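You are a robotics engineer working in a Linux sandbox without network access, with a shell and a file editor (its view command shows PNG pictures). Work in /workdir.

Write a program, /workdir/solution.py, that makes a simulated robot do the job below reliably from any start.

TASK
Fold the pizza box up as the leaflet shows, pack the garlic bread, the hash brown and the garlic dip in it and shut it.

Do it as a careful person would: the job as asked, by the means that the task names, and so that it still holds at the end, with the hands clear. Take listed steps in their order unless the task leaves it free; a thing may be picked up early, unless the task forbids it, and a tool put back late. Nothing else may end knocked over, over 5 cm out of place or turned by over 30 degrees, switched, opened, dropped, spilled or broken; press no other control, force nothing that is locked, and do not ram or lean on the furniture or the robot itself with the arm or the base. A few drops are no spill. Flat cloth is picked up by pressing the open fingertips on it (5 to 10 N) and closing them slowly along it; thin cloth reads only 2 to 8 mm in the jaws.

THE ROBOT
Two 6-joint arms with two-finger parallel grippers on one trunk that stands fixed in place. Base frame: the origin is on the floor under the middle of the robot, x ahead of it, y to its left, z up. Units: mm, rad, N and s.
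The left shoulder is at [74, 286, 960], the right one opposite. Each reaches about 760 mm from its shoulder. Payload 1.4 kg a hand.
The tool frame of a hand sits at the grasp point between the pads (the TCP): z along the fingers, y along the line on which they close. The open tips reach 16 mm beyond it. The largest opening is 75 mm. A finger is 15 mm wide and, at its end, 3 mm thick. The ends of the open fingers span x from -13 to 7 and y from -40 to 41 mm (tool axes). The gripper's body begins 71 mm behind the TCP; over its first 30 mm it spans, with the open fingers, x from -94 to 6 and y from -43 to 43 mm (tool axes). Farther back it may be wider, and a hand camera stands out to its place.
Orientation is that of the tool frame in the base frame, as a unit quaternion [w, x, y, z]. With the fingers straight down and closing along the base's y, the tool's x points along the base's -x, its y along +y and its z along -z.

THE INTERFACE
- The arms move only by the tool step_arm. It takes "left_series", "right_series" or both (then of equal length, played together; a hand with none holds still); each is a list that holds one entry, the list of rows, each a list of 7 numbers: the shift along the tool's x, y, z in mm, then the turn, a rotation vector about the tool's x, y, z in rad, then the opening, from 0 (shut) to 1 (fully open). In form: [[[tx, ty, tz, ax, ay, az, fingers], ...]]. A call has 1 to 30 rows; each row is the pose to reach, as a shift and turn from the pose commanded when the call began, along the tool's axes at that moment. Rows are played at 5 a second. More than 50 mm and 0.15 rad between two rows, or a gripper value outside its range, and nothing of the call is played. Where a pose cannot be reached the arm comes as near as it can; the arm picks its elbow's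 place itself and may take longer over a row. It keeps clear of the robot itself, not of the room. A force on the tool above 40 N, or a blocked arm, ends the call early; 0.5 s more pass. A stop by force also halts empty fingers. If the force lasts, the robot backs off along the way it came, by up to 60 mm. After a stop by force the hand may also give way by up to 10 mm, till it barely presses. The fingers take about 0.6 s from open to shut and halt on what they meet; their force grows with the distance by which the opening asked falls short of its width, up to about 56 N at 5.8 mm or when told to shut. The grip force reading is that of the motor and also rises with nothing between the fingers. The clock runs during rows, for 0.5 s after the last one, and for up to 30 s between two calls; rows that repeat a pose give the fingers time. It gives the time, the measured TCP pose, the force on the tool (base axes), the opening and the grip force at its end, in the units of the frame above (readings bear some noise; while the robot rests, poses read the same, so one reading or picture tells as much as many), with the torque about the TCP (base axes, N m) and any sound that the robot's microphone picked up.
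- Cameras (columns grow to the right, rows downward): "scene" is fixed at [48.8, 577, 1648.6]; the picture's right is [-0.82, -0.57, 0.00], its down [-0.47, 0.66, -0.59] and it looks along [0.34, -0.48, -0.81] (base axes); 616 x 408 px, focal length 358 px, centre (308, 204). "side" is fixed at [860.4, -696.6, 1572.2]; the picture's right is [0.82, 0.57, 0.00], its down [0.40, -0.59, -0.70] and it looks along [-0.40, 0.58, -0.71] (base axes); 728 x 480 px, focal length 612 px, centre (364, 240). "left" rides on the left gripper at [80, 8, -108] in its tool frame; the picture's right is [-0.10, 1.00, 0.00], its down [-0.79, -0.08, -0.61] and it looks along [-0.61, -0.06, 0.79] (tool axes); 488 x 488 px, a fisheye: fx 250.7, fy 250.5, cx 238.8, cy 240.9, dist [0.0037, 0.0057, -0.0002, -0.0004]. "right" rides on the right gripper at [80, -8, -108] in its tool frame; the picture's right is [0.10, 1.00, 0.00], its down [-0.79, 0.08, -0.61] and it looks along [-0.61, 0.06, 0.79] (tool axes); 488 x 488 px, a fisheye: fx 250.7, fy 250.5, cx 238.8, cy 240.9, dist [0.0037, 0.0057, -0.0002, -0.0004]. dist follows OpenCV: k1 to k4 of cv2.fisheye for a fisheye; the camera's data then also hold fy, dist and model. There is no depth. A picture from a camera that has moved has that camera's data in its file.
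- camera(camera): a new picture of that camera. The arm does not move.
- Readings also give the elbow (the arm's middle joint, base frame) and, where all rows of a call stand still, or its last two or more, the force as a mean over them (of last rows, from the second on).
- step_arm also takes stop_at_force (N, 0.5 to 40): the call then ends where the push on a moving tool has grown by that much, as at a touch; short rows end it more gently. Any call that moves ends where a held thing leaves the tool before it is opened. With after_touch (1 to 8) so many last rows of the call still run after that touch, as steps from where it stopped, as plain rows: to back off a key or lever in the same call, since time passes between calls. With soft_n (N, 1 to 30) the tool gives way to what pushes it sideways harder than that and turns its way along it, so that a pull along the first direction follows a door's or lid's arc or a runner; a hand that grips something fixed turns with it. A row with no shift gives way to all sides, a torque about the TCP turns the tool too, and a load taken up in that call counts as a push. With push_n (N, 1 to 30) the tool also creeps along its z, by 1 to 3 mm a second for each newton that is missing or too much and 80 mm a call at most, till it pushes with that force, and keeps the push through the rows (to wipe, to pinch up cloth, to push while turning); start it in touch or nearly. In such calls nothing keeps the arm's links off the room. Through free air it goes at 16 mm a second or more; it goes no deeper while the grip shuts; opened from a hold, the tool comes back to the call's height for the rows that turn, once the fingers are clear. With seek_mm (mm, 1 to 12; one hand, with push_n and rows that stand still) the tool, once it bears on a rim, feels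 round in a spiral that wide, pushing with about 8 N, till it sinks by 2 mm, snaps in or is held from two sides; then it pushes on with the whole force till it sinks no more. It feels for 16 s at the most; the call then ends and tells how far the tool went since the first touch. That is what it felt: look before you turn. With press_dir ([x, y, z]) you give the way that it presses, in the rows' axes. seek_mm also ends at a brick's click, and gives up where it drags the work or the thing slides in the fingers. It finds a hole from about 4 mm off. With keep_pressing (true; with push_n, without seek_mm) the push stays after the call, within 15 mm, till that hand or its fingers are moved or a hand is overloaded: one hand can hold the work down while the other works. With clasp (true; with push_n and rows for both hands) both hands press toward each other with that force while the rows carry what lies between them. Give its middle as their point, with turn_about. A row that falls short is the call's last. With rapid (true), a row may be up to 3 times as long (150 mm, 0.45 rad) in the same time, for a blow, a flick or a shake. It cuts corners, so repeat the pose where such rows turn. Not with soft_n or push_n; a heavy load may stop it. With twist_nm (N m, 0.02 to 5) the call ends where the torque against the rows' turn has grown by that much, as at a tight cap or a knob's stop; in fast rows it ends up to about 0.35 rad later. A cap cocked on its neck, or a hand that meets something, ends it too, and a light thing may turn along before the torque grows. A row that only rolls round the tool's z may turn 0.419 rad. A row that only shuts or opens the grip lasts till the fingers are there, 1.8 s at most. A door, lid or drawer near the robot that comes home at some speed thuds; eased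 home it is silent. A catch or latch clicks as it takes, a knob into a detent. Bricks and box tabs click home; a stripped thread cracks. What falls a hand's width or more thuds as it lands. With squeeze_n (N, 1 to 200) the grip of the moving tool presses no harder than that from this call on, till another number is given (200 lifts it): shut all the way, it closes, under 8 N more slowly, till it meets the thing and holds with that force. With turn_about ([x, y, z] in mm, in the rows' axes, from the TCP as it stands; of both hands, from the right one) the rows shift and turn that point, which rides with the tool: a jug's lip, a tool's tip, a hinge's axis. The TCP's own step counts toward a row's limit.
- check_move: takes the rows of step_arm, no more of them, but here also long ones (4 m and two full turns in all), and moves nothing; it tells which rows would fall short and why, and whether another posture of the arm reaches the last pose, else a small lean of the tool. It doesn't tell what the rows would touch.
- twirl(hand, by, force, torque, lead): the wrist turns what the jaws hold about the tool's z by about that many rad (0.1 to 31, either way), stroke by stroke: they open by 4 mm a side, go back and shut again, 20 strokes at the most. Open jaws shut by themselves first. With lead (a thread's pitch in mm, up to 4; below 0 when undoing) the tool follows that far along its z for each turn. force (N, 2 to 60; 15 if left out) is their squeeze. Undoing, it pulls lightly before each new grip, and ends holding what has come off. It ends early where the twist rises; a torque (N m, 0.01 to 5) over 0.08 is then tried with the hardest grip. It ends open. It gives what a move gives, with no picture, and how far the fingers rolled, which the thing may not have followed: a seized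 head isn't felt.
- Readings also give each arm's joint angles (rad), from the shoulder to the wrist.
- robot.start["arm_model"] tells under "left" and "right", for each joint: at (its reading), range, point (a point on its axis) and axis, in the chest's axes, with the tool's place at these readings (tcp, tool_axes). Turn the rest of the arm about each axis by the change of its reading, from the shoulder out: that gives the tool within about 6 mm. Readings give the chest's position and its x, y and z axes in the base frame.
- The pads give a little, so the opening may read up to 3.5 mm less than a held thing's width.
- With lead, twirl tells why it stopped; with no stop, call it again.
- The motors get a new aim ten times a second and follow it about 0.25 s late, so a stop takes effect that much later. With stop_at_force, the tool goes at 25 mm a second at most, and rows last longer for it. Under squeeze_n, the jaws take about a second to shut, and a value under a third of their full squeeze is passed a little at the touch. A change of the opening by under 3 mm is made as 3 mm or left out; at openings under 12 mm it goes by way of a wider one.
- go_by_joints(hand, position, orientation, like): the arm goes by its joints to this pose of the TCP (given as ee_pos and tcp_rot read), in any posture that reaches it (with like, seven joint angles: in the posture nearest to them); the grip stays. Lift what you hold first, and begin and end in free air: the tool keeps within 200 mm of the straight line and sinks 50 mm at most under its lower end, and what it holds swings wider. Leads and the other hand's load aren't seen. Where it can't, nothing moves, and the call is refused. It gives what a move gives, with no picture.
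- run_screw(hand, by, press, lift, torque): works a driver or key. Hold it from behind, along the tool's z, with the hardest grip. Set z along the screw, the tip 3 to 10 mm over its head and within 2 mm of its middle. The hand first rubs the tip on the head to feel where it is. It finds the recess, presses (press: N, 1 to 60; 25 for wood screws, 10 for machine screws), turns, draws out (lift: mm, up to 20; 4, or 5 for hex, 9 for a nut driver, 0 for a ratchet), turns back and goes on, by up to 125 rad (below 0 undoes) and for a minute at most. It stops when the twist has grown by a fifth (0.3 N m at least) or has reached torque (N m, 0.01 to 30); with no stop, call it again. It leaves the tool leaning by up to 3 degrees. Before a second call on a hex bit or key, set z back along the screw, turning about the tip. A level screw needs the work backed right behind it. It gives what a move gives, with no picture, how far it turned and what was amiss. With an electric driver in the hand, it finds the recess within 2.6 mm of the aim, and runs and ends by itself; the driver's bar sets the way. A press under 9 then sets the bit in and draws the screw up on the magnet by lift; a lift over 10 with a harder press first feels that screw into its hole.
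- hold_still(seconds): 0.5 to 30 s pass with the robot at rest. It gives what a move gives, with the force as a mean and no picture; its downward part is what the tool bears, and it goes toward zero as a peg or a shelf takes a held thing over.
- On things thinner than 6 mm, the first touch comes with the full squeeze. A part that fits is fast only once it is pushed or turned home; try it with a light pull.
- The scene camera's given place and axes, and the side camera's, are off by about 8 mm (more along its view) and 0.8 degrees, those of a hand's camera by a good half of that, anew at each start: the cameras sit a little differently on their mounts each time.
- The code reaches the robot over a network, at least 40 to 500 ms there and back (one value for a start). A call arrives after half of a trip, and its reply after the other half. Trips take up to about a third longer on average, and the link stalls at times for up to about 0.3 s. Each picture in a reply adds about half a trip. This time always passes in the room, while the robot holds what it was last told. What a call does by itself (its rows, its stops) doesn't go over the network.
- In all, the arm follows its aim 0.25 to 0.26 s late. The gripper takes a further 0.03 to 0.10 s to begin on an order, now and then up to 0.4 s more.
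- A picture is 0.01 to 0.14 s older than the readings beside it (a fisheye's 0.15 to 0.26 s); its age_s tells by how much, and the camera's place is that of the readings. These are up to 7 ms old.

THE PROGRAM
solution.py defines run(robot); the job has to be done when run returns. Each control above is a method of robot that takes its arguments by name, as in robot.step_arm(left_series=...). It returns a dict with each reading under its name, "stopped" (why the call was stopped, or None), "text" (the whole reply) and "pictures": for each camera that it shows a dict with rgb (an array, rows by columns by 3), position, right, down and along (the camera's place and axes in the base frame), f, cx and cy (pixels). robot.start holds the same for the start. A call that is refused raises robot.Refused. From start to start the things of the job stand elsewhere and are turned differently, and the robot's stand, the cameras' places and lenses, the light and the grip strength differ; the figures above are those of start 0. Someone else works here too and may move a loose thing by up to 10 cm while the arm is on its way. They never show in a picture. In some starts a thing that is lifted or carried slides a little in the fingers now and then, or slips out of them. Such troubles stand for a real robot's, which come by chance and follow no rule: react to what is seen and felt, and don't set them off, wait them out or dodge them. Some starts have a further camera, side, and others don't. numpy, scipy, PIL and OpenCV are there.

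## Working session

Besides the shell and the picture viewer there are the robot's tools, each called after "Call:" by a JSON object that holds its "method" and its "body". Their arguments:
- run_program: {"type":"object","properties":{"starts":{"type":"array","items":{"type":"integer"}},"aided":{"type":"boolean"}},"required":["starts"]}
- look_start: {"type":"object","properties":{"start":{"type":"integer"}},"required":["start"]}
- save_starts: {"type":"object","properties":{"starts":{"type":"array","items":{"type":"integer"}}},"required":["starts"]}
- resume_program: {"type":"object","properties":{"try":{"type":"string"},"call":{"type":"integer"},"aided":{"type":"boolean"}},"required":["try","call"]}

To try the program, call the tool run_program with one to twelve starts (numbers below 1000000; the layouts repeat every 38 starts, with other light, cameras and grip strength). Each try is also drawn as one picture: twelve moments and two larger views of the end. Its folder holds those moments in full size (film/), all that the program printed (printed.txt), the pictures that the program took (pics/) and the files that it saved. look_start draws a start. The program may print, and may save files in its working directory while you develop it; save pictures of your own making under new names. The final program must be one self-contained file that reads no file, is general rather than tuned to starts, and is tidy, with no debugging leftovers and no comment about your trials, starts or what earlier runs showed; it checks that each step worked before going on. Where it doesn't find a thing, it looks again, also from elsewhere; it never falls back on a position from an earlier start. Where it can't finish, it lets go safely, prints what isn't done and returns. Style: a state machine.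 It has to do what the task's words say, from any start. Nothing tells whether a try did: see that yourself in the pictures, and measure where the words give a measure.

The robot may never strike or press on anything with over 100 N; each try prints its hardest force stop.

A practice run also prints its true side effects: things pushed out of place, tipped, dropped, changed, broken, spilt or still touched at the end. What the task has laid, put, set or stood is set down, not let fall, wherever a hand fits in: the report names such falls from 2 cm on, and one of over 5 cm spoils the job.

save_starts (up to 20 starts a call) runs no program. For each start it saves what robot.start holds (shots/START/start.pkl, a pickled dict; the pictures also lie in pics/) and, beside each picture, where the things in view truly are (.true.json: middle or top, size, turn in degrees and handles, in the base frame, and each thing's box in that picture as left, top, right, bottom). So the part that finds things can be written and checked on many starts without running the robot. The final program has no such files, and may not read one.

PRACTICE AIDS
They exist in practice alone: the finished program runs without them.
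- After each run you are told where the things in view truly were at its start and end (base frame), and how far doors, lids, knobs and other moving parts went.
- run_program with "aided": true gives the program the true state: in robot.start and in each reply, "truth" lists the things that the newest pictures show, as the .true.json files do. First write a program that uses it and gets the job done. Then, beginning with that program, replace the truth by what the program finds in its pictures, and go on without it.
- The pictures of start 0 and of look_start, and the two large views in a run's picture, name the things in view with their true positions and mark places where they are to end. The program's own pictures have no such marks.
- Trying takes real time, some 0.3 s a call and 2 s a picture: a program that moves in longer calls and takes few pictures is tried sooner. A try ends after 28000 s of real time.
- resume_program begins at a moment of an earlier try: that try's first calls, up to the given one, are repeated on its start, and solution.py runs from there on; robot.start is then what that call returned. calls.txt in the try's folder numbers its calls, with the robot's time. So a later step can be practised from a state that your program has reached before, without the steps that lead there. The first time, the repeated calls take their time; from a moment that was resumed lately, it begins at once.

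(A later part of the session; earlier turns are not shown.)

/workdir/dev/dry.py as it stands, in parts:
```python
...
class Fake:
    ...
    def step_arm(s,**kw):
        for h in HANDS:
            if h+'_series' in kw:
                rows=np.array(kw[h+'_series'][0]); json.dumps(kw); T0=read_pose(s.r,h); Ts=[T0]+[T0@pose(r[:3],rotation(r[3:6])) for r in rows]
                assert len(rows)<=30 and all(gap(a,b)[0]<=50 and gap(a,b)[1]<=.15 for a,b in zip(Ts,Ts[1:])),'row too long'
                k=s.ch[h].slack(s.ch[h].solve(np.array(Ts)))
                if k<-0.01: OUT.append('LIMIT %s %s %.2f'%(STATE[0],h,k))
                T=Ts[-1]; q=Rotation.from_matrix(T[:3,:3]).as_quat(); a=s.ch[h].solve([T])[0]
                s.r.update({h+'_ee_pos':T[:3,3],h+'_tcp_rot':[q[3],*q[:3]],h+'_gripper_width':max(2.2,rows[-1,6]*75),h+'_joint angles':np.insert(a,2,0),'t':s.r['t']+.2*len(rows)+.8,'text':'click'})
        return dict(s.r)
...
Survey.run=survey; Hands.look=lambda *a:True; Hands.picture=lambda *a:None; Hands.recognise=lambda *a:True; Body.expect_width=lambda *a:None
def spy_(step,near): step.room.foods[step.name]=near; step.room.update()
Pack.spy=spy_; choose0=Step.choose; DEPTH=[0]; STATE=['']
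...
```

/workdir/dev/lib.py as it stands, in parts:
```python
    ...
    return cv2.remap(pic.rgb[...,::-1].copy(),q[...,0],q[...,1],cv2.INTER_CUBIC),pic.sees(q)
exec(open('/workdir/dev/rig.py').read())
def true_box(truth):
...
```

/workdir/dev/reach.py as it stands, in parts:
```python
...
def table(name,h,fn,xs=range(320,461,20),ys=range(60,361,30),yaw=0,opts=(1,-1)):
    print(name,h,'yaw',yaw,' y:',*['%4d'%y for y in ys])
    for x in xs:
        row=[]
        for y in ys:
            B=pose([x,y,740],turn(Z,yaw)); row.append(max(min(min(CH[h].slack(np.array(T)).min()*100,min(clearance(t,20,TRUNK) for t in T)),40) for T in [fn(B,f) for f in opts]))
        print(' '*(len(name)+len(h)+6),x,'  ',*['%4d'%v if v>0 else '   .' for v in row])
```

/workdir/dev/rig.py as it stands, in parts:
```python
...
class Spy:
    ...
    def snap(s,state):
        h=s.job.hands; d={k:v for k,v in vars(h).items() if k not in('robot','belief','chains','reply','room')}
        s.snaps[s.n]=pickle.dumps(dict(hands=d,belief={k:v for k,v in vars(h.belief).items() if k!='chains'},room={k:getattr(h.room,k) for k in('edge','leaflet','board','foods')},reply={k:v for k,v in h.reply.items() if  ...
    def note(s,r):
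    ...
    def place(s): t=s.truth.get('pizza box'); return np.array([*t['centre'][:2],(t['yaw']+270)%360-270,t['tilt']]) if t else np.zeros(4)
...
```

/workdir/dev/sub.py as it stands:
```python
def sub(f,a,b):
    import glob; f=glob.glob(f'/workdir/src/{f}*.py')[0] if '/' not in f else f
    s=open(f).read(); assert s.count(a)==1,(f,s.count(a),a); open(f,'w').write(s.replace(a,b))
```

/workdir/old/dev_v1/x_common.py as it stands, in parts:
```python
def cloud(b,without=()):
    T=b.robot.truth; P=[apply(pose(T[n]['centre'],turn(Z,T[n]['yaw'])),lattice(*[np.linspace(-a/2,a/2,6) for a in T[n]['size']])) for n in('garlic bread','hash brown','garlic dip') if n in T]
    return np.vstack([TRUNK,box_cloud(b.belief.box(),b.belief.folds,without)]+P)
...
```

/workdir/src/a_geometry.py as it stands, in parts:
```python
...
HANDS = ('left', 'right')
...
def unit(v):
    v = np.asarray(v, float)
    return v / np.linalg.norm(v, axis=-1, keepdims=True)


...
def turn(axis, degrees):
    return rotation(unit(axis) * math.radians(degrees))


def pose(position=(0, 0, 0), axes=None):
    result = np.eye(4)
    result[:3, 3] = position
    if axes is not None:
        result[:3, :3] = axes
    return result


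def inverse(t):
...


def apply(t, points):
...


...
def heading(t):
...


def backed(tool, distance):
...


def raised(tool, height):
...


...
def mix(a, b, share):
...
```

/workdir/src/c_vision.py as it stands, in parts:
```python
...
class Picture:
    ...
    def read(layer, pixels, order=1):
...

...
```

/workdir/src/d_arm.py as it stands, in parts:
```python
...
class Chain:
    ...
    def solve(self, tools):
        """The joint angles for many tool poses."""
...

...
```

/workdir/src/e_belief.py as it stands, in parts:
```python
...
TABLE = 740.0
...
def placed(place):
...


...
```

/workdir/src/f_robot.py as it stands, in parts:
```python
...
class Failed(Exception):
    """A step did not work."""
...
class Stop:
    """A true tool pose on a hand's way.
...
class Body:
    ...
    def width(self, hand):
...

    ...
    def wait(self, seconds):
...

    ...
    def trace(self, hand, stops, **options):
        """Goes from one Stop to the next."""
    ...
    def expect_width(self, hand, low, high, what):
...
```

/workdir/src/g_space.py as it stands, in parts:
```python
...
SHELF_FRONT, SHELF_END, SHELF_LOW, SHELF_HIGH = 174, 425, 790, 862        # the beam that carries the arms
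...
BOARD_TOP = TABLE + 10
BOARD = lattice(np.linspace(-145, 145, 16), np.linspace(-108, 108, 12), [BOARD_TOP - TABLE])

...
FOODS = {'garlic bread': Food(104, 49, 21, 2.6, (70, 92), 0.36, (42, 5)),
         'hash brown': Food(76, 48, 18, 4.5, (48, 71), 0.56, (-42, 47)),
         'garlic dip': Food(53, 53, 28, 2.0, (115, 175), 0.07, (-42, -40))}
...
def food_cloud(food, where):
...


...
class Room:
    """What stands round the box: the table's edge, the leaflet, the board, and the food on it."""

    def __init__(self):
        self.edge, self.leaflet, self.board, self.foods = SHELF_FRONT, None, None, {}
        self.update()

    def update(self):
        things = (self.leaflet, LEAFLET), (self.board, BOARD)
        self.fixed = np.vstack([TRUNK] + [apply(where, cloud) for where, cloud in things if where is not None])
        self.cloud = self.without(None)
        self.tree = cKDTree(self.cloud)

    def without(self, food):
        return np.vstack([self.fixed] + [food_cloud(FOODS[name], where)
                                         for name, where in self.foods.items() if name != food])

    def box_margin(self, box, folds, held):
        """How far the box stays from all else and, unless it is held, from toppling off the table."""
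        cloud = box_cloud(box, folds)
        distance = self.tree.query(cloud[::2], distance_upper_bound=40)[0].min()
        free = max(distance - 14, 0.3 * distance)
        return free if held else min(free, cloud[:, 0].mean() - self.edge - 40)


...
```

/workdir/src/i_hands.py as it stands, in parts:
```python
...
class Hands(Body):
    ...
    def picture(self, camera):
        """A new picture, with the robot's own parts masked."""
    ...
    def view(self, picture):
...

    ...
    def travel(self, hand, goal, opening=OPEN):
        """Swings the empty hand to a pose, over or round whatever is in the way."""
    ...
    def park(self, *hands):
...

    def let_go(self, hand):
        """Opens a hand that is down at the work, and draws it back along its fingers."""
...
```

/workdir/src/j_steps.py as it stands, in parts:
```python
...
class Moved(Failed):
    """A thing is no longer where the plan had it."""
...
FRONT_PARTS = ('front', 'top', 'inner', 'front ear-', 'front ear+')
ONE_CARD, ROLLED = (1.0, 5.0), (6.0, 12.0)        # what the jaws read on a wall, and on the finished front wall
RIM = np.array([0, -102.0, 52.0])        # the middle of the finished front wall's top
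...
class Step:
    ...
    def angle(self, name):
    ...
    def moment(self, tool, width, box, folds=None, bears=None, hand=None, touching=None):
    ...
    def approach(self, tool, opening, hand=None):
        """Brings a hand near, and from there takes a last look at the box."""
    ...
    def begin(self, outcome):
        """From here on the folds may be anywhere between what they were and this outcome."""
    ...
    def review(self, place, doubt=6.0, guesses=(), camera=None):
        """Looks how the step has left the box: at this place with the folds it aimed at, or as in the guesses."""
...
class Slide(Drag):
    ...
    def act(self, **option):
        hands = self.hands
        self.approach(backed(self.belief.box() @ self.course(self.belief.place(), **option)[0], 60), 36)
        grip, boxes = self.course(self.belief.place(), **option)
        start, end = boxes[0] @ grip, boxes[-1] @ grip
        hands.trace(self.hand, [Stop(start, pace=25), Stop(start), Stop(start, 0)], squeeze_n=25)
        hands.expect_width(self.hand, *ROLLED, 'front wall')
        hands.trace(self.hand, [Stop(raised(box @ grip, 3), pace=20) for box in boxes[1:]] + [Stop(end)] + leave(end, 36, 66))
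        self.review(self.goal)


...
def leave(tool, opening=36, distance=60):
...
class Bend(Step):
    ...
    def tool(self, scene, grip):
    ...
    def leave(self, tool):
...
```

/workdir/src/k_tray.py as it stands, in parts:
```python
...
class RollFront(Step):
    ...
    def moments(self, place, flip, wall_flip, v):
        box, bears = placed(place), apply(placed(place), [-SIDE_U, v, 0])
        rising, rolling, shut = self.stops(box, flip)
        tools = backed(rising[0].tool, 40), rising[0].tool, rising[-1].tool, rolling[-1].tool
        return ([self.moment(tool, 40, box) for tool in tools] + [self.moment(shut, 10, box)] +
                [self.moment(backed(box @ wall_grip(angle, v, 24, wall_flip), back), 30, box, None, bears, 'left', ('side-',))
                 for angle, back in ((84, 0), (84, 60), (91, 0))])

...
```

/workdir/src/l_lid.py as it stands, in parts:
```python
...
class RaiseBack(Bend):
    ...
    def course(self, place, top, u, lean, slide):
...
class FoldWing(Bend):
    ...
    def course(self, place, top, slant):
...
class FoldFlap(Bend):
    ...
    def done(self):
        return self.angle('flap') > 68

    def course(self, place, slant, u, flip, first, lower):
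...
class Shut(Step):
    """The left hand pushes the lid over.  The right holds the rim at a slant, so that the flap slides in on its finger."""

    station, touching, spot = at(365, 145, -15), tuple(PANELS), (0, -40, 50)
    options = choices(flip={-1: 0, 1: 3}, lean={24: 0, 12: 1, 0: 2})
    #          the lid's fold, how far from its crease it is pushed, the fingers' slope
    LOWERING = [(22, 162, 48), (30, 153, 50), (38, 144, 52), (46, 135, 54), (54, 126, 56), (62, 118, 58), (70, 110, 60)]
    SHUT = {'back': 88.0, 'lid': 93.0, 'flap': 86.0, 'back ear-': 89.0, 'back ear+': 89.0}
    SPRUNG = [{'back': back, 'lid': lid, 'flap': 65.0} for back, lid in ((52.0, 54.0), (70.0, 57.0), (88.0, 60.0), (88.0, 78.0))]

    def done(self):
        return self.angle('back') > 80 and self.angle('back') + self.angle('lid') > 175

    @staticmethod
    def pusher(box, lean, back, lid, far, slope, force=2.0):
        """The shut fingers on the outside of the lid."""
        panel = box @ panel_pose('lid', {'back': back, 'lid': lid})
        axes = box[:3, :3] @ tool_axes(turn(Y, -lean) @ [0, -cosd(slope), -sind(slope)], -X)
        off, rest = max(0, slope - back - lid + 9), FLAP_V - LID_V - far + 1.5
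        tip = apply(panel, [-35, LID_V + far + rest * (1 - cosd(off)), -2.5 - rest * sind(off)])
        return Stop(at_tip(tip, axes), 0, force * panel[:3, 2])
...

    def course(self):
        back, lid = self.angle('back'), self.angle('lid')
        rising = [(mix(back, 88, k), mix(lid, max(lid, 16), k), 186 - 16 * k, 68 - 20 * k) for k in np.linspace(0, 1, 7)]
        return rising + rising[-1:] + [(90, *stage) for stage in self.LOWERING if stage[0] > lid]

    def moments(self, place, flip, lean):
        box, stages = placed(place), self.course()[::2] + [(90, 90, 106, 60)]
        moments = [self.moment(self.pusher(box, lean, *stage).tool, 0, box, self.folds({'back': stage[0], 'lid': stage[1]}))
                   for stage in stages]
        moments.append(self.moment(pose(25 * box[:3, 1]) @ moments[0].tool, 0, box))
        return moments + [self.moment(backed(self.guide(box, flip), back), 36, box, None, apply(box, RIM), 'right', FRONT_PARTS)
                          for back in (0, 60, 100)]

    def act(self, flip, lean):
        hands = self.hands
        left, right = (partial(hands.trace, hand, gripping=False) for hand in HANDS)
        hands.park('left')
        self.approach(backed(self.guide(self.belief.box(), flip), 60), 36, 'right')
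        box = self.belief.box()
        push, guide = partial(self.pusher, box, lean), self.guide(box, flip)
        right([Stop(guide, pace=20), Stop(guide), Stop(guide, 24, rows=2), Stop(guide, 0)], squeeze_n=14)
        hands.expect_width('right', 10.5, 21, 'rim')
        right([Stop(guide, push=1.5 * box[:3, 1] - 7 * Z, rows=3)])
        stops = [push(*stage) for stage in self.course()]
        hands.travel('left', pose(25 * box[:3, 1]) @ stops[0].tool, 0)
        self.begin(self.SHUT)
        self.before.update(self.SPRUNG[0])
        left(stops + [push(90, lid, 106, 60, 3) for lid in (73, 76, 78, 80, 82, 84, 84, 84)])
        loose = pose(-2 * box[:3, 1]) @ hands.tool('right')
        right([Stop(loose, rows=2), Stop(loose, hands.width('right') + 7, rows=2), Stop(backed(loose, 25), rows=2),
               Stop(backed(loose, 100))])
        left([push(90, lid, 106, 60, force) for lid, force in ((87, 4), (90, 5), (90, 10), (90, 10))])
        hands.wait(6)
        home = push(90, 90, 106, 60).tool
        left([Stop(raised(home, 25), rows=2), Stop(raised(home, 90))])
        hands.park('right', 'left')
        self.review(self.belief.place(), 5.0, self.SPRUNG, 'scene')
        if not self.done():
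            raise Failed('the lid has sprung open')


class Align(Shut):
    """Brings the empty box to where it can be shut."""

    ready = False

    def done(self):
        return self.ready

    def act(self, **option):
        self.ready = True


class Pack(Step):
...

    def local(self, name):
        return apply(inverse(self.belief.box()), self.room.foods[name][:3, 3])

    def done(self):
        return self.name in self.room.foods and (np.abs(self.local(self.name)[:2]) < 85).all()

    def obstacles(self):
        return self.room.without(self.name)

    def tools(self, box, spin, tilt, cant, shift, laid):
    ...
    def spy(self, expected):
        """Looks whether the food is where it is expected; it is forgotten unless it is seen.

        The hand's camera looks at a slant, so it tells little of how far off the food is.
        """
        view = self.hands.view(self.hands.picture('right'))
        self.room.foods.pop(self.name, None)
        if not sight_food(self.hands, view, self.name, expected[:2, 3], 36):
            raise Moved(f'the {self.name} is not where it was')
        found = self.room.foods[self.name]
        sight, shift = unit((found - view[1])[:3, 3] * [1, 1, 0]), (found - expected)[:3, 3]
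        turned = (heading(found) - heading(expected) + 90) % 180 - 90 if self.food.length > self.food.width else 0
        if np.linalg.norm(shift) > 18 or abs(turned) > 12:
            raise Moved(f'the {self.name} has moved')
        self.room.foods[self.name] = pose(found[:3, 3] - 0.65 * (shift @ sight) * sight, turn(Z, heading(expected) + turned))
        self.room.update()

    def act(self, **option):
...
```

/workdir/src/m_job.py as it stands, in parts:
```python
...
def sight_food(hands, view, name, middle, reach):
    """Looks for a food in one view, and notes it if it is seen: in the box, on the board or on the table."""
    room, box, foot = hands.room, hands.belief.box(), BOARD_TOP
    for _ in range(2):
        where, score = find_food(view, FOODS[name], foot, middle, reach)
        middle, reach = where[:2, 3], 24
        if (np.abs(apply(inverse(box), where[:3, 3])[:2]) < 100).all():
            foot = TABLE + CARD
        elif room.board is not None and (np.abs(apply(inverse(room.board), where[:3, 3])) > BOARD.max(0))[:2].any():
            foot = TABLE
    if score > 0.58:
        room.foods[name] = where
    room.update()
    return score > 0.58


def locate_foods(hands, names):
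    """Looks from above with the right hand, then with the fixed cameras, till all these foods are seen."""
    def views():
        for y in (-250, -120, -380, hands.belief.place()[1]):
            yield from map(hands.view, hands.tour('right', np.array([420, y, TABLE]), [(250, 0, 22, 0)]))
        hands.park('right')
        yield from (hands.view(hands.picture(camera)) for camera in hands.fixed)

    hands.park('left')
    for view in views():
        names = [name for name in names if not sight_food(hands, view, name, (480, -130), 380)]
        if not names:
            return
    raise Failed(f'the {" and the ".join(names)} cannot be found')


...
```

View /workdir/view/a.png

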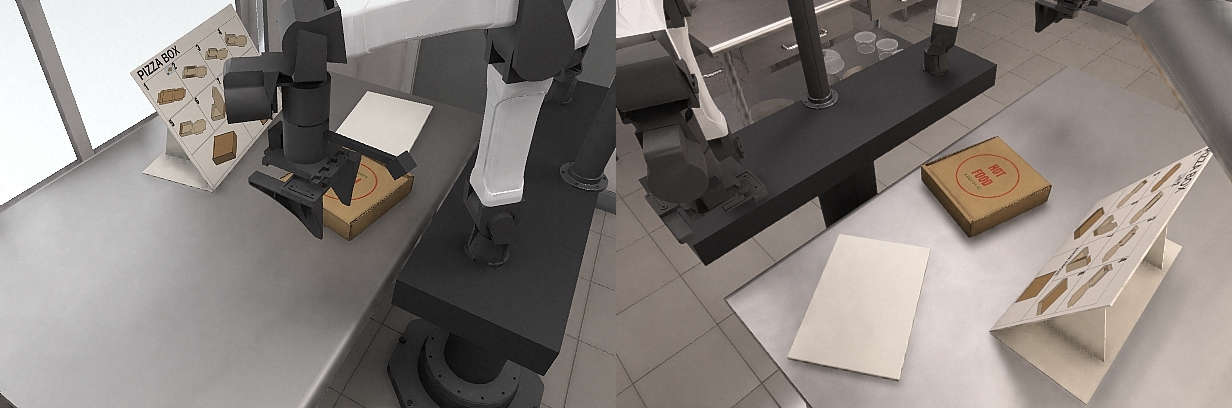

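```bash
cd /workdir && python3 - <<'E'
exec(open('dev/sub.py').read())
s=open('src/l_lid.py').read(); a=s.index('    def course(self):\n        back, lid'); b=s.index('class Align')
s=s[:a]+'''    def course(self):
        back, lid = self.angle('back'), self.angle('lid')
        rising = [(mix(back, 88, k), mix(lid, max(lid, 16), k), 186 - 16 * k, 68 - 20 * k) for k in np.linspace(0, 1, 7)]
        return rising + rising[-1:] + [(90, *stage) for stage in self.LOWERING if stage[0] > lid]

    def moments(self, place, flip, lean):
        box = placed(place)
        moments = [self.moment(self.pusher(box, lean, *stage).tool, 0, box, self.folds({'back': stage[0], 'lid': stage[1]}))
                   for stage in self.course()[::2] + [(90, 90, 106, 60)]]
        if self.ajar():
            return moments[-1:]
        return moments + [self.moment(pose(25 * box[:3, 1]) @ moments[0].tool, 0, box)] + [
            self.moment(backed(self.guide(box, flip), back), 36, box, None, apply(box, RIM), 'right', FRONT_PARTS)
            for back in (0, 60, 100)]

    def lower(self, flip, lean):
        """Brings the lid down till the flap is behind the front wall."""
        hands, right = self.hands, partial(self.hands.trace, 'right', gripping=False)
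        self.approach(backed(self.guide(self.belief.box(), flip), 60), 36, 'right')
        box = self.belief.box()
        guide = self.guide(box, flip)
        right([Stop(guide, pace=20), Stop(guide), Stop(guide, 24, rows=2), Stop(guide, 0)], squeeze_n=14)
        hands.expect_width('right', 10.5, 21, 'rim')
        right([Stop(guide, push=1.5 * box[:3, 1] - 7 * Z, rows=3)])
        stages = self.course() + [(90, lid, 106, 60, 3) for lid in (73, 76, 78, 80, 82, 84, 84, 84)]
        stops = [self.pusher(box, lean, *stage) for stage in stages]
        hands.travel('left', pose(25 * box[:3, 1]) @ stops[0].tool, 0)
        self.begin(self.SHUT)
        hands.trace('left', stops, gripping=False)
        loose = pose(-2 * box[:3, 1]) @ hands.tool('right')
        right([Stop(loose, rows=2), Stop(loose, hands.width('right') + 7, rows=2), Stop(backed(loose, 25), rows=2),
               Stop(backed(loose, 100), 36)])

    def act(self, flip, lean):
        hands, ajar = self.hands, self.ajar()
        hands.park('left')
        if ajar:
            self.approach(raised(self.pusher(self.belief.box(), lean, 90, 90, 106, 60).tool, 70), 0)
            self.begin(self.SHUT)
        else:
            self.lower(flip, lean)
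        stops = [self.pusher(self.belief.box(), lean, 90, lid, 106, 60, force)
                 for lid, force in ((87, 4), (90, 5), (90, 10), (90, 10))]
        hands.trace('left', stops, gripping=False)
        hands.wait(20 if ajar else 6)
        hands.trace('left', [Stop(raised(stops[-1].tool, 25), rows=2), Stop(raised(stops[-1].tool, 90))], gripping=False)
        hands.park('left')
        self.review(self.belief.place(), 5.0, self.SPRUNG, 'scene' if ajar else 'right')
        if not self.done():
            raise Failed('the lid has not stayed shut')

    def recover(self):
        for hand in HANDS[::-1]:
            self.hands.let_go(hand)
        self.hands.park(*HANDS)
        self.review(self.belief.place(), 6.0, self.SPRUNG if self.after else (), 'scene')


'''+s[b:]
open('src/l_lid.py','w').write(s)
sub('l_','''    SPRUNG = [{'back': back, 'lid': lid, 'flap': 65.0} for back, lid in ((52.0, 54.0), (70.0, 57.0), (88.0, 60.0), (88.0, 78.0))]

    def done(self):
        return self.angle('back') > 80 and self.angle('back') + self.angle('lid') > 175
''','''    SPRUNG = [dict(zip(('back', 'lid', 'flap'), folds))
              for folds in ((52.0, 54.0, 62.0), (70.0, 57.0, 62.0), (88.0, 60.0, 62.0), (88.0, 80.0, 88.0))]

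    def done(self):
        return self.angle('back') + self.angle('lid') > 175

    def ajar(self):
        return self.angle('back') + self.angle('lid') > 164
''')
sub('l_','''        return self.angle('flap') > 68
''','''        return self.angle('flap') > 68 or self.angle('back') + self.angle('lid') > 164
''')
# foods that are packed go along with the box
sub('j_','''        hands.expect_width(self.hand, *ROLLED, 'front wall')
        hands.trace(self.hand, [Stop(raised(box @ grip, 3), pace=20) for box in boxes[1:]] + [Stop(end)] + leave(end, 36, 66))
''','''        hands.expect_width(self.hand, *ROLLED, 'front wall')
        hands.trace(self.hand, [Stop(raised(box @ grip, 3), pace=20) for box in boxes[1:]] + [Stop(end)] + leave(end, 36, 66))
''')
E
grep -n "foods" src/*.py
```

```text
src/g_space.py:61:        self.edge, self.leaflet, self.board, self.foods = SHELF_FRONT, None, None, {}
src/g_space.py:72:                                         for name, where in self.foods.items() if name != food])
src/l_lid.py:194:        return apply(inverse(self.belief.box()), self.room.foods[name][:3, 3])
src/l_lid.py:197:        return self.name in self.room.foods and (np.abs(self.local(self.name)[:2]) < 85).all()
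src/l_lid.py:208:        return self.room.foods[self.name] @ spun @ grip, slot @ grip, slot @ inverse(spun)
src/l_lid.py:217:        if self.name not in self.room.foods:
src/l_lid.py:218:            locate_foods(self.hands, [self.name])
src/l_lid.py:228:        self.room.foods.pop(self.name, None)
src/l_lid.py:231:        found = self.room.foods[self.name]
src/l_lid.py:236:        self.room.foods[self.name] = pose(found[:3, 3] - 0.65 * (shift @ sight) * sight, turn(Z, heading(expected) + turned))
src/l_lid.py:242:        self.spy(self.room.foods[self.name])
src/l_lid.py:260:        self.room.foods.pop(self.name, None)
src/m_job.py:18:        room.foods[name] = where
src/m_job.py:23:def locate_foods(hands, names):
src/m_job.py:24:    """Looks from above with the right hand, then with the fixed cameras, till all these foods are seen."""
src/m_job.py:84:        locate_foods(hands, list(FOODS))
src/m_job.py:85:        spots = np.array([where[:2, 3] for where in room.foods.values()])
```

```bash
cd /workdir && python3 - <<'E'
exec(open('dev/sub.py').read())
sub('g_','''    """What stands round the box: the table's edge, the leaflet, the board, and the food on it."""

    def __init__(self):
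        self.edge, self.leaflet, self.board, self.foods = SHELF_FRONT, None, None, {}
        self.update()
''','''    """What stands round the box: the table's edge, the leaflet, the board, and the food on it."""

    def __init__(self):
        self.edge, self.leaflet, self.board, self.foods = SHELF_FRONT, None, None, {}
        self.packed = {}        # the food in the box, with its pose in the box's frame
        self.update()

    def note_food(self, name, where=None, box=None):
        """Notes where a food is, or forgets it."""
        self.foods.pop(name, None)
        self.packed.pop(name, None)
        if where is not None and (np.abs((inverse(box) @ where)[:2, 3]) < 85).all():
            self.packed[name] = inverse(box) @ where
        elif where is not None:
            self.foods[name] = where
        self.update()
''')
sub('l_','''    def local(self, name):
        return apply(inverse(self.belief.box()), self.room.foods[name][:3, 3])

    def done(self):
        return self.name in self.room.foods and (np.abs(self.local(self.name)[:2]) < 85).all()

    def obstacles(self):
        return self.room.without(self.name)
''','''    def done(self):
        return self.name in self.room.packed

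    def obstacles(self):
        return np.vstack([self.room.without(self.name)] + [food_cloud(FOODS[name], self.belief.box() @ where)
                                                           for name, where in self.room.packed.items()])
''')
s=open('src/l_lid.py').read(); a=s.index('        view = self.hands.view(self.hands.picture'); b=s.index('    def act(self, **option):\n        hands, width')
s=s[:a]+'''        view = self.hands.view(self.hands.picture('right'))
        found = sight_food(self.hands, view, self.name, expected[:2, 3], 36)
        if found is None:
            raise Moved(f'the {self.name} is not where it was')
        sight, shift = unit((found - view[1])[:3, 3] * [1, 1, 0]), (found - expected)[:3, 3]
        turned = (heading(found) - heading(expected) + 90) % 180 - 90 if self.food.length > self.food.width else 0
        if np.linalg.norm(shift) > 18 or abs(turned) > 12:
            raise Moved(f'the {self.name} has moved')
        where = pose(found[:3, 3] - 0.65 * (shift @ sight) * sight, turn(Z, heading(expected) + turned))
        self.room.note_food(self.name, where, self.belief.box())

'''+s[b:]
open('src/l_lid.py','w').write(s)
sub('l_','''        self.room.foods.pop(self.name, None)
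        self.room.update()
        super().recover()''','''        self.room.note_food(self.name)
        super().recover()''')
sub('m_','''    """Looks for a food in one view, and notes it if it is seen: in the box, on the board or on the table."""''',
 '''    """Looks for a food in one view: in the box, on the board or on the table.  Notes and gives its pose, or None."""''')
sub('m_','''    if score > 0.58:
        room.foods[name] = where
    room.update()
    return score > 0.58
''','''    where = where if score > 0.58 else None
    room.note_food(name, where, box)
    return where
''')
sub('m_',"if not sight_food(hands, view, name, (480, -130), 380)]","if sight_food(hands, view, name, (480, -130), 380) is None]")
sub('dev/dry.py',"step.room.foods[step.name]=near; step.room.update()","step.room.note_food(step.name,near,step.belief.box())")
sub('dev/rig.py',"for k in('edge','leaflet','board','foods')}","for k in('edge','leaflet','board','foods','packed')}")
# the board a little larger than it is
sub('g_',"np.linspace(-145, 145, 16), np.linspace(-108, 108, 12), [BOARD_TOP - TABLE]","np.linspace(-150, 150, 16), np.linspace(-112, 112, 12), [BOARD_TOP - TABLE + 3]")
E
(python3 dev/dry.py $(seq 0 2 37) > /tmp/d0 & python3 dev/dry.py $(seq 1 2 37) > /tmp/d1; wait); sort -n /tmp/d0 /tmp/d1 | cut -c1-420
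```

```text
0 e260 t517 moves 5 cpu 10 pack garlic bread:m5/c6 pack hash brown:m4/c0 OK
OK
1 e160 t542 moves 8 cpu 27 fold far side:m4/c2 pack garlic bread:m3/c0 pack hash brown:m5/c0 OK
2 e210 t523 moves 6 cpu 9 pack garlic bread:m3/c0 pack hash brown:m4/c0 OK
3 e310 t543 moves 8 cpu 13 pack garlic bread:m3/c15 pack hash brown:m5/c1 OK
4 e310 t541 moves 8 cpu 12 pack garlic bread:m3/c0 pack hash brown:m5/c0 OK
5 e260 t518 moves 5 cpu 10 pack garlic bread:m3/c0 pack hash brown:m5/c0 OK
6 e310 t537 moves 8 cpu 13 pack garlic bread:m3/c0 OK
7 e210 t532 moves 7 cpu 11 pack garlic bread:m3/c0 OK
8 e160 t522 moves 6 cpu 9 pack garlic bread:m4/c0 pack hash brown:m4/c0 OK
9 e260 t534 moves 7 cpu 57 pack garlic bread:m3/c1 pack hash brown:m5/c1 OK
10 e260 t514 moves 5 cpu 9 pack garlic bread:m3/c0 OK
11 e310 t536 moves 8 cpu 12 pack garlic bread:m3/c0 pack hash brown:m5/c0 OK
12 e260 t527 moves 5 cpu 9 pack garlic bread:m4/c0 pack hash brown:m5/c0 OK
13 e260 t519 moves 5 cpu 10 pack garlic bread:m3/c0 pack hash brown:m3/c0 OK
14 e310 t544 moves 9 cpu 30 crease rim:m4/c2 pack garlic bread:m3/c0 OK
15 e210 t521 moves 6 cpu 11 pack garlic bread:m3/c0 pack hash brown:m4/c0 OK
16 e210 t516 moves 6 cpu 11 pack garlic bread:m3/c0 pack hash brown:m5/c0 OK
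17 e210 t549 moves 9 cpu 50 raise front wall:m5/c2 LIMIT roll the front wall over right -0.04 LIMIT press the tabs home right -0.04 pack garlic bread:m4/c1 pack hash brown:m5/c1 OK
18 e310 t536 moves 8 cpu 13 pack garlic bread:m3/c0 pack hash brown:m5/c1 OK
19 e260 t512 moves 5 cpu 9 pack garlic bread:m3/c0 pack hash brown:m4/c0 OK
20 e210 t518 moves 5 cpu 9 pack garlic bread:m3/c0 pack hash brown:m5/c0 OK
21 e260 t519 moves 5 cpu 9 pack garlic bread:m4/c1 pack hash brown:m5/c1 OK
22 e160 t512 moves 6 cpu 53 lift near ear:m10/c9 start near side(Drag):m4/c0 start near side:m2/c0 start far side(Drag):m3/c0 raise front wall:m3/c0 roll front wall over:m3/c0 pack garlic bread:m3/c0 pack hash brown:m5/c0 fold the second wing: the right hand has no free way
23 e160 t540 moves 8 cpu 12 raise front wall:m4/c0 pack garlic bread:m3/c0 pack hash brown:m4/c0 OK
24 e160 t529 moves 7 cpu 10 pack garlic bread:m4/c0 pack hash brown:m4/c0 OK
25 e260 t511 moves 5 cpu 13 pack garlic bread:m4/c0 pack hash brown:m5/c0 OK
26 e310 t538 moves 8 cpu 12 pack garlic bread:m3/c0 pack hash brown:m4/c1 OK
27 e310 t550 moves 8 cpu 13 pack garlic bread:m4/c0 pack hash brown:m5/c1 OK
28 e310 t537 moves 8 cpu 16 pack garlic bread:m3/c0 pack hash brown:m5/c1 OK
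29 e160 t528 moves 7 cpu 17 pack garlic bread:m4/c0 pack hash brown:m5/c1 OK
30 e210 t527 moves 6 cpu 15 pack garlic bread:m4/c0 pack hash brown:m4/c0 OK
31 e260 t523 moves 6 cpu 14 pack garlic bread:m3/c0 pack hash brown:m5/c1 OK
32 e210 t531 moves 7 cpu 17 pack garlic bread:m4/c0 pack hash brown:m5/c1 OK
33 e260 t514 moves 5 cpu 10 pack garlic bread:m3/c0 pack hash brown:m5/c0 OK
34 e210 t517 moves 6 cpu 11 raise front wall:m4/c0 pack garlic bread:m3/c0 pack hash brown:m4/c1 OK
35 e210 t545 moves 8 cpu 22 pack garlic bread:m4/c1 pack hash brown:m5/c1 OK
36 e310 t540 moves 8 cpu 14 pack garlic bread:m3/c5 pack hash brown:m5/c0 OK
37 e260 t524 moves 5 cpu 14 pack garlic bread:m4/c2 pack hash brown:m5/c1 OK
```

```bash
cd /workdir && python3 - <<'E'
exec(open('dev/sub.py').read())
sub('l_','''        return np.vstack([self.room.without(self.name)] + [food_cloud(FOODS[name], self.belief.box() @ where)
                                                           for name, where in self.room.packed.items()])
''','''        cloud = self.room.without(self.name)
        packed = [food_cloud(FOODS[name], self.belief.box() @ where) for name, where in self.room.packed.items()]
        return np.vstack([cloud[cloud[:, 2] > BOARD_TOP + 4], *packed])
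''')
sub('dev/dry.py',"OUT.append('LIMIT %s %s %.2f'%(STATE[0],h,k))","OUT.append('LIMIT %s %s %.2f'%(STATE[0],h,k)+str(np.minimum(s.ch[h].solve(np.array(Ts))-s.ch[h].limits[:,0],s.ch[h].limits[:,1]-s.ch[h].solve(np.array(Ts))).min(0).round(2).tolist()))")
E
python3 dev/dry.py -v 17 | cut -c1-250 | tail -24;  python3 dev/dry.py -v 3 | cut -c1-250 | tail -5; dev/mk
```

```text
  crease the rim | CreaseRim 1 -45 (-25, -65, -6)  m9 0.1s 
  roll the front wall over | RollFront 1 -1 55 GO [342. 275.  -6.   0.] m8 16.1s 
  roll the front wall over | Drag (0, 0, 3.0) 0 0 0  m10 0.1s 
  roll the front wall over | RollFront 1 -1 55  m8 0.1s LIMIT roll the front wall over right -0.04[1.86, 0.75, 0.26, 0.01, 1.48, 0.18] 
  press the tabs home | PressRim 1 8  m10 0.0s LIMIT press the tabs home right -0.04[1.86, 0.75, 0.26, 0.01, 1.54, 0.18] 
  raise the back wall | RaiseBack 84 50 25 (30, -215, 15)  m10 0.2s 
  take the box up | TakeBox  m10 0.0s 
  fold the first wing | FoldWing 157 10 GO [ 400.  215. -213.   20.] m10 0.3s 
  fold the first wing | Carry 370 0  m10 0.2s 
  fold the first wing | FoldWing 157 10  m10 0.1s 
  fold the second wing | FoldWing 157 10 GO [ 415.  215. -197.   20.] m10 0.1s 
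  fold the second wing | Carry 330 0  m10 0.0s 
  fold the second wing | FoldWing 157 10  m10 0.1s 
  put the box down | PutBox GO [365. 175. -15.   0.] m10 0.4s 
  put the box down | Carry 350 0  m10 0.1s 
  put the box down | PutBox  m10 0.0s 
  fold the flap | FoldFlap 50 0 -1 20 0 GO [405. 145.  -7.   0.] m10 2.1s 
  fold the flap | Slide 0 1 0 0  m10 0.1s 
  fold the flap | FoldFlap 50 0 -1 20 0  m10 0.1s 
  set the box ready | Align -1 24  m10 0.0s 
  pack the garlic bread | Pack 180 30 0 0 90  m10 0.0s 
  pack the hash brown | Pack 180 30 0 0 90  m9 0.0s 
  pack the garlic dip | Pack 100 22 0 0 110  m10 0.1s 
  shut the lid | Shut -1 24  m10 0.0s OK
  set the box ready | Align -1 24  m10 0.1s 
  pack the garlic bread | Pack 153 38 -9 -18 90  m10 0.7s 
  pack the hash brown | Pack 180 30 0 0 90  m9 0.0s 
  pack the garlic dip | Pack 20 22 0 0 110  m10 0.0s 
  shut the lid | Shut -1 24  m10 0.0s OK
```

```bash
cd /workdir && python3 - <<'E'
exec(open('dev/sub.py').read())
sub('k_',"rising[-1].tool, rolling[-1].tool\n","rising[-1].tool, rolling[-1].tool, raised(shut, 60)\n")
E
(python3 dev/dry.py 17 9 & python3 dev/dry.py 22 3 23; wait) | cut -c1-350; dev/mk
```

```text
17 e210 t545 moves 8 cpu 54 raise front wall:m5/c2 roll front wall over:m5/c3 OK
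22 e160 t516 moves 6 cpu 59 lift near ear:m10/c9 start near side(Drag):m4/c0 start near side:m2/c0 start far side(Drag):m3/c0 raise front wall:m3/c0 roll front wall over:m3/c0 fold the second wing: the right hand has no free way
OK
3 e310 t548 moves 8 cpu 14 pack garlic bread:m10/c18 OK
23 e160 t542 moves 8 cpu 12 raise front wall:m4/c0 OK
9 e260 t542 moves 7 cpu 64 OK
```

Call:
{"method": "run_program", "body": {"starts": [41,61], "aided": true}}

```text
start 41: the program ran to its end; ended at 740 s after 262 calls; force stops 0; side effects: none; picture: runs/069_start41/film.png
truly, at the start (base frame, mm): pizza box middle [490.0, 150.0, 741.0], turned 30.0 degrees; garlic bread middle [703.0, -275.0, 760.0], turned -115.0 degrees; pizza box inside top [489.0, 152.0, 743.0], turned 30.0 degrees; hash brown middle [629.0, -223.0, 759.0], turned -125.0 degrees; garlic dip middle [546.0, -201.0, 764.0], turned -107.0 degrees; pizza box left side middle [381.0, 88.0, 741.0], turned to 0.0 degrees (shut 90.0, open 0.0); pizza box left back ear middle [316.0, 202.0, 741.0], turned to 0.0 degrees (shut 90.0, open 0.0); pizza box left front ear middle [446.0, -27.0, 741.0], turned to -0.0 degrees (shut 90.0, open 0.0); pizza box back wall middle [425.0, 264.0, 741.0], turned to -0.0 degrees (shut 90.0, open 0.0); pizza box left lid wing middle [261.0, 319.0, 741.0], turned to 0.0 degrees (shut 90.0, open 0.0); pizza box front wall middle [554.0, 37.0, 741.0], turned to -0.0 degrees (shut 90.0, open 0.0); pizza box wall top middle [568.0, 13.0, 741.0], turned to 0.0 degrees (shut 90.0, open 0.0); pizza box lid middle [363.0, 373.0, 741.0], turned to 0.0 degrees (shut 90.0, open 0.0); pizza box inner wall middle [581.0, -11.0, 741.0], turned to 0.0 degrees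 (shut 90.0, open 0.0); pizza box right side middle [599.0, 212.0, 741.0], turned to 0.0 degrees (shut 90.0, open 0.0); pizza box right back ear middle [535.0, 326.0, 741.0], turned to 0.0 degrees (shut 90.0, open 0.0)
truly, at the end (base frame, mm): pizza box middle [366.0, 122.0, 741.0], turned -15.0 degrees; garlic bread middle [406.0, 112.0, 753.0], turned -105.0 degrees; pizza box inside top [367.0, 123.0, 743.0], turned -15.0 degrees; hash brown middle [339.0, 174.0, 752.0], turned -101.0 degrees; garlic dip middle [318.0, 96.0, 757.0], turned -12.0 degrees; pizza box left back ear middle [321.0, 241.0, 766.0], turned to 89.5 degrees (shut 90.0, open 0.0); pizza box back wall middle [394.0, 226.0, 766.0], turned to 87.5 degrees (shut 90.0, open 0.0); pizza box left lid wing middle [275.0, 151.0, 767.0], turned to 91.9 degrees (shut 90.0, open 0.0); pizza box left side middle [268.0, 148.0, 766.0], turned to 89.5 degrees (shut 90.0, open 0.0); pizza box right back ear middle [465.0, 202.0, 766.0], turned to 89.5 degrees (shut 90.0, open 0.0); pizza box lid middle [368.0, 129.0, 786.0], turned to 94.4 degrees (shut 90.0, open 0.0)
truly, parts that move: pizza box left side turns from 90 (shut) to 0 (open) degrees: 0 at the start, 0 to 133.7 on the way, 89.5 at the end; pizza box left back ear turns from 90 (shut) to 0 (open) degrees: 0 at the start, -0.5 to 138.2 on the way, 89.5 at the end; pizza box left front ear turns from 90 (shut) to 0 (open) degrees: -0 at the start, -0 to 149.3 on the way, 89.6 at the end; pizza box back wall turns from 90 (shut) to 0 (open) degrees: -0 at the start, -0.8 to 89.8 on the way, 87.5 at the end; pizza box left lid wing turns from 90 (shut) to 0 (open) degrees: 0 at the start, 0 to 154.5 on the way, 91.9 at the end; pizza box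 front wall turns from 90 (shut) to 0 (open) degrees: -0 at the start, -2 to 90.6 on the way, 89.4 at the end; pizza box wall top turns from 90 (shut) to 0 (open) degrees: 0 at the start, 0 to 97.1 on the way, 83.6 at the end; pizza box lid turns from 90 (shut) to 0 (open) degrees: 0 at the start, -0.1 to 94.4 on the way, 94.4 at the end
pack the garlic bread: the right arm stopped: stopped in row 5 (right hand): the held thing left the tool; the commanded pose is now the measured one
The box is folded, packed and shut.

start 61: the program ran to its end; ended at 684 s after 242 calls; force stops 0; side effects: none; picture: runs/069_start61/film.png
truly, at the start (base frame, mm): pizza box middle [319.0, 46.0, 741.0], turned 13.0 degrees; garlic bread middle [369.0, -448.0, 760.0], turned -178.0 degrees; pizza box inside top [319.0, 48.0, 743.0], turned 13.0 degrees; hash brown middle [382.0, -358.0, 759.0], turned 172.0 degrees; garlic dip middle [364.0, -275.0, 764.0], turned -170.0 degrees; pizza box left side middle [197.0, 17.0, 741.0], turned to 0.0 degrees (shut 90.0, open 0.0); pizza box front wall middle [349.0, -81.0, 741.0], turned to -0.0 degrees (shut 90.0, open 0.0); order board middle [372.0, -363.0, 745.0], turned 178.0 degrees; pizza box left front ear middle [228.0, -112.0, 741.0], turned to -0.0 degrees (shut 90.0, open 0.0); pizza box wall top middle [356.0, -108.0, 741.0], turned to 0.0 degrees (shut 90.0, open 0.0); pizza box back wall middle [290.0, 173.0, 741.0], turned to 0.0 degrees (shut 90.0, open 0.0); pizza box left back ear middle [168.0, 144.0, 741.0], turned to 0.0 degrees (shut 90.0, open 0.0); pizza box inner wall middle [362.0, -134.0, 741.0], turned to 0.0 degrees (shut 90.0, open 0.0); pizza box right side middle [442.0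, 75.0, 741.0], turned to 0.0 degrees (shut 90.0, open 0.0); pizza box right front ear middle [472.0, -54.0, 741.0], turned to 0.0 degrees (shut 90.0, open 0.0); pizza box right back ear middle [412.0, 201.0, 741.0], turned to 0.0 degrees (shut 90.0, open 0.0)
truly, at the end (base frame, mm): pizza box middle [373.0, 138.0, 741.0], turned -17.0 degrees; garlic bread middle [413.0, 127.0, 753.0], turned -106.0 degrees; pizza box inside top [373.0, 140.0, 743.0], turned -17.0 degrees; hash brown middle [345.0, 191.0, 752.0], turned -106.0 degrees; garlic dip middle [322.0, 110.0, 757.0], turned -76.0 degrees; order board middle [372.0, -363.0, 745.0], turned 178.0 degrees; pizza box left back ear middle [330.0, 258.0, 766.0], turned to 89.4 degrees (shut 90.0, open 0.0); pizza box back wall middle [403.0, 241.0, 766.0], turned to 87.5 degrees (shut 90.0, open 0.0); pizza box left lid wing middle [281.0, 170.0, 767.0], turned to 91.6 degrees (shut 90.0, open 0.0); pizza box left side middle [275.0, 167.0, 766.0], turned to 89.6 degrees (shut 90.0, open 0.0); pizza box right back ear middle [474.0, 216.0, 766.0], turned to 89.4 degrees (shut 90.0, open 0.0); pizza box lid middle [375.0, 145.0, 786.0], turned to 94.4 degrees (shut 90.0, open 0.0)
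truly, parts that move: pizza box left side turns from 90 (shut) to 0 (open) degrees: 0 at the start, -0.1 to 134.4 on the way, 89.6 at the end; pizza box front wall turns from 90 (shut) to 0 (open) degrees: -0 at the start, -2 to 90.6 on the way, 89.4 at the end; pizza box left front ear turns from 90 (shut) to 0 (open) degrees: -0 at the start, -0 to 149.6 on the way, 89.6 at the end; pizza box wall top turns from 90 (shut) to 0 (open) degrees: 0 at the start, 0 to 97 on the way, 87.9 at the end; pizza box back wall turns from 90 (shut) to 0 (open) degrees: 0 at the start, -0.7 to 89.8 on the way, 87.5 at the end; pizza box left back ear turns from 90 (shut) to 0 (open) degrees: 0 at the start, -0.6 to 137.7 on the way, 89.4 at the end; pizza box inner wall turns from 90 (shut) to 0 (open) degrees: 0 at the start, 0 to 110.6 on the way, 91.2 at the end; pizza box right side turns from 90 (shut) to 0 (open) degrees: 0 at the start, -0.1 to 146.9 on the way, 89.6 at the end
The box is folded, packed and shut.
```

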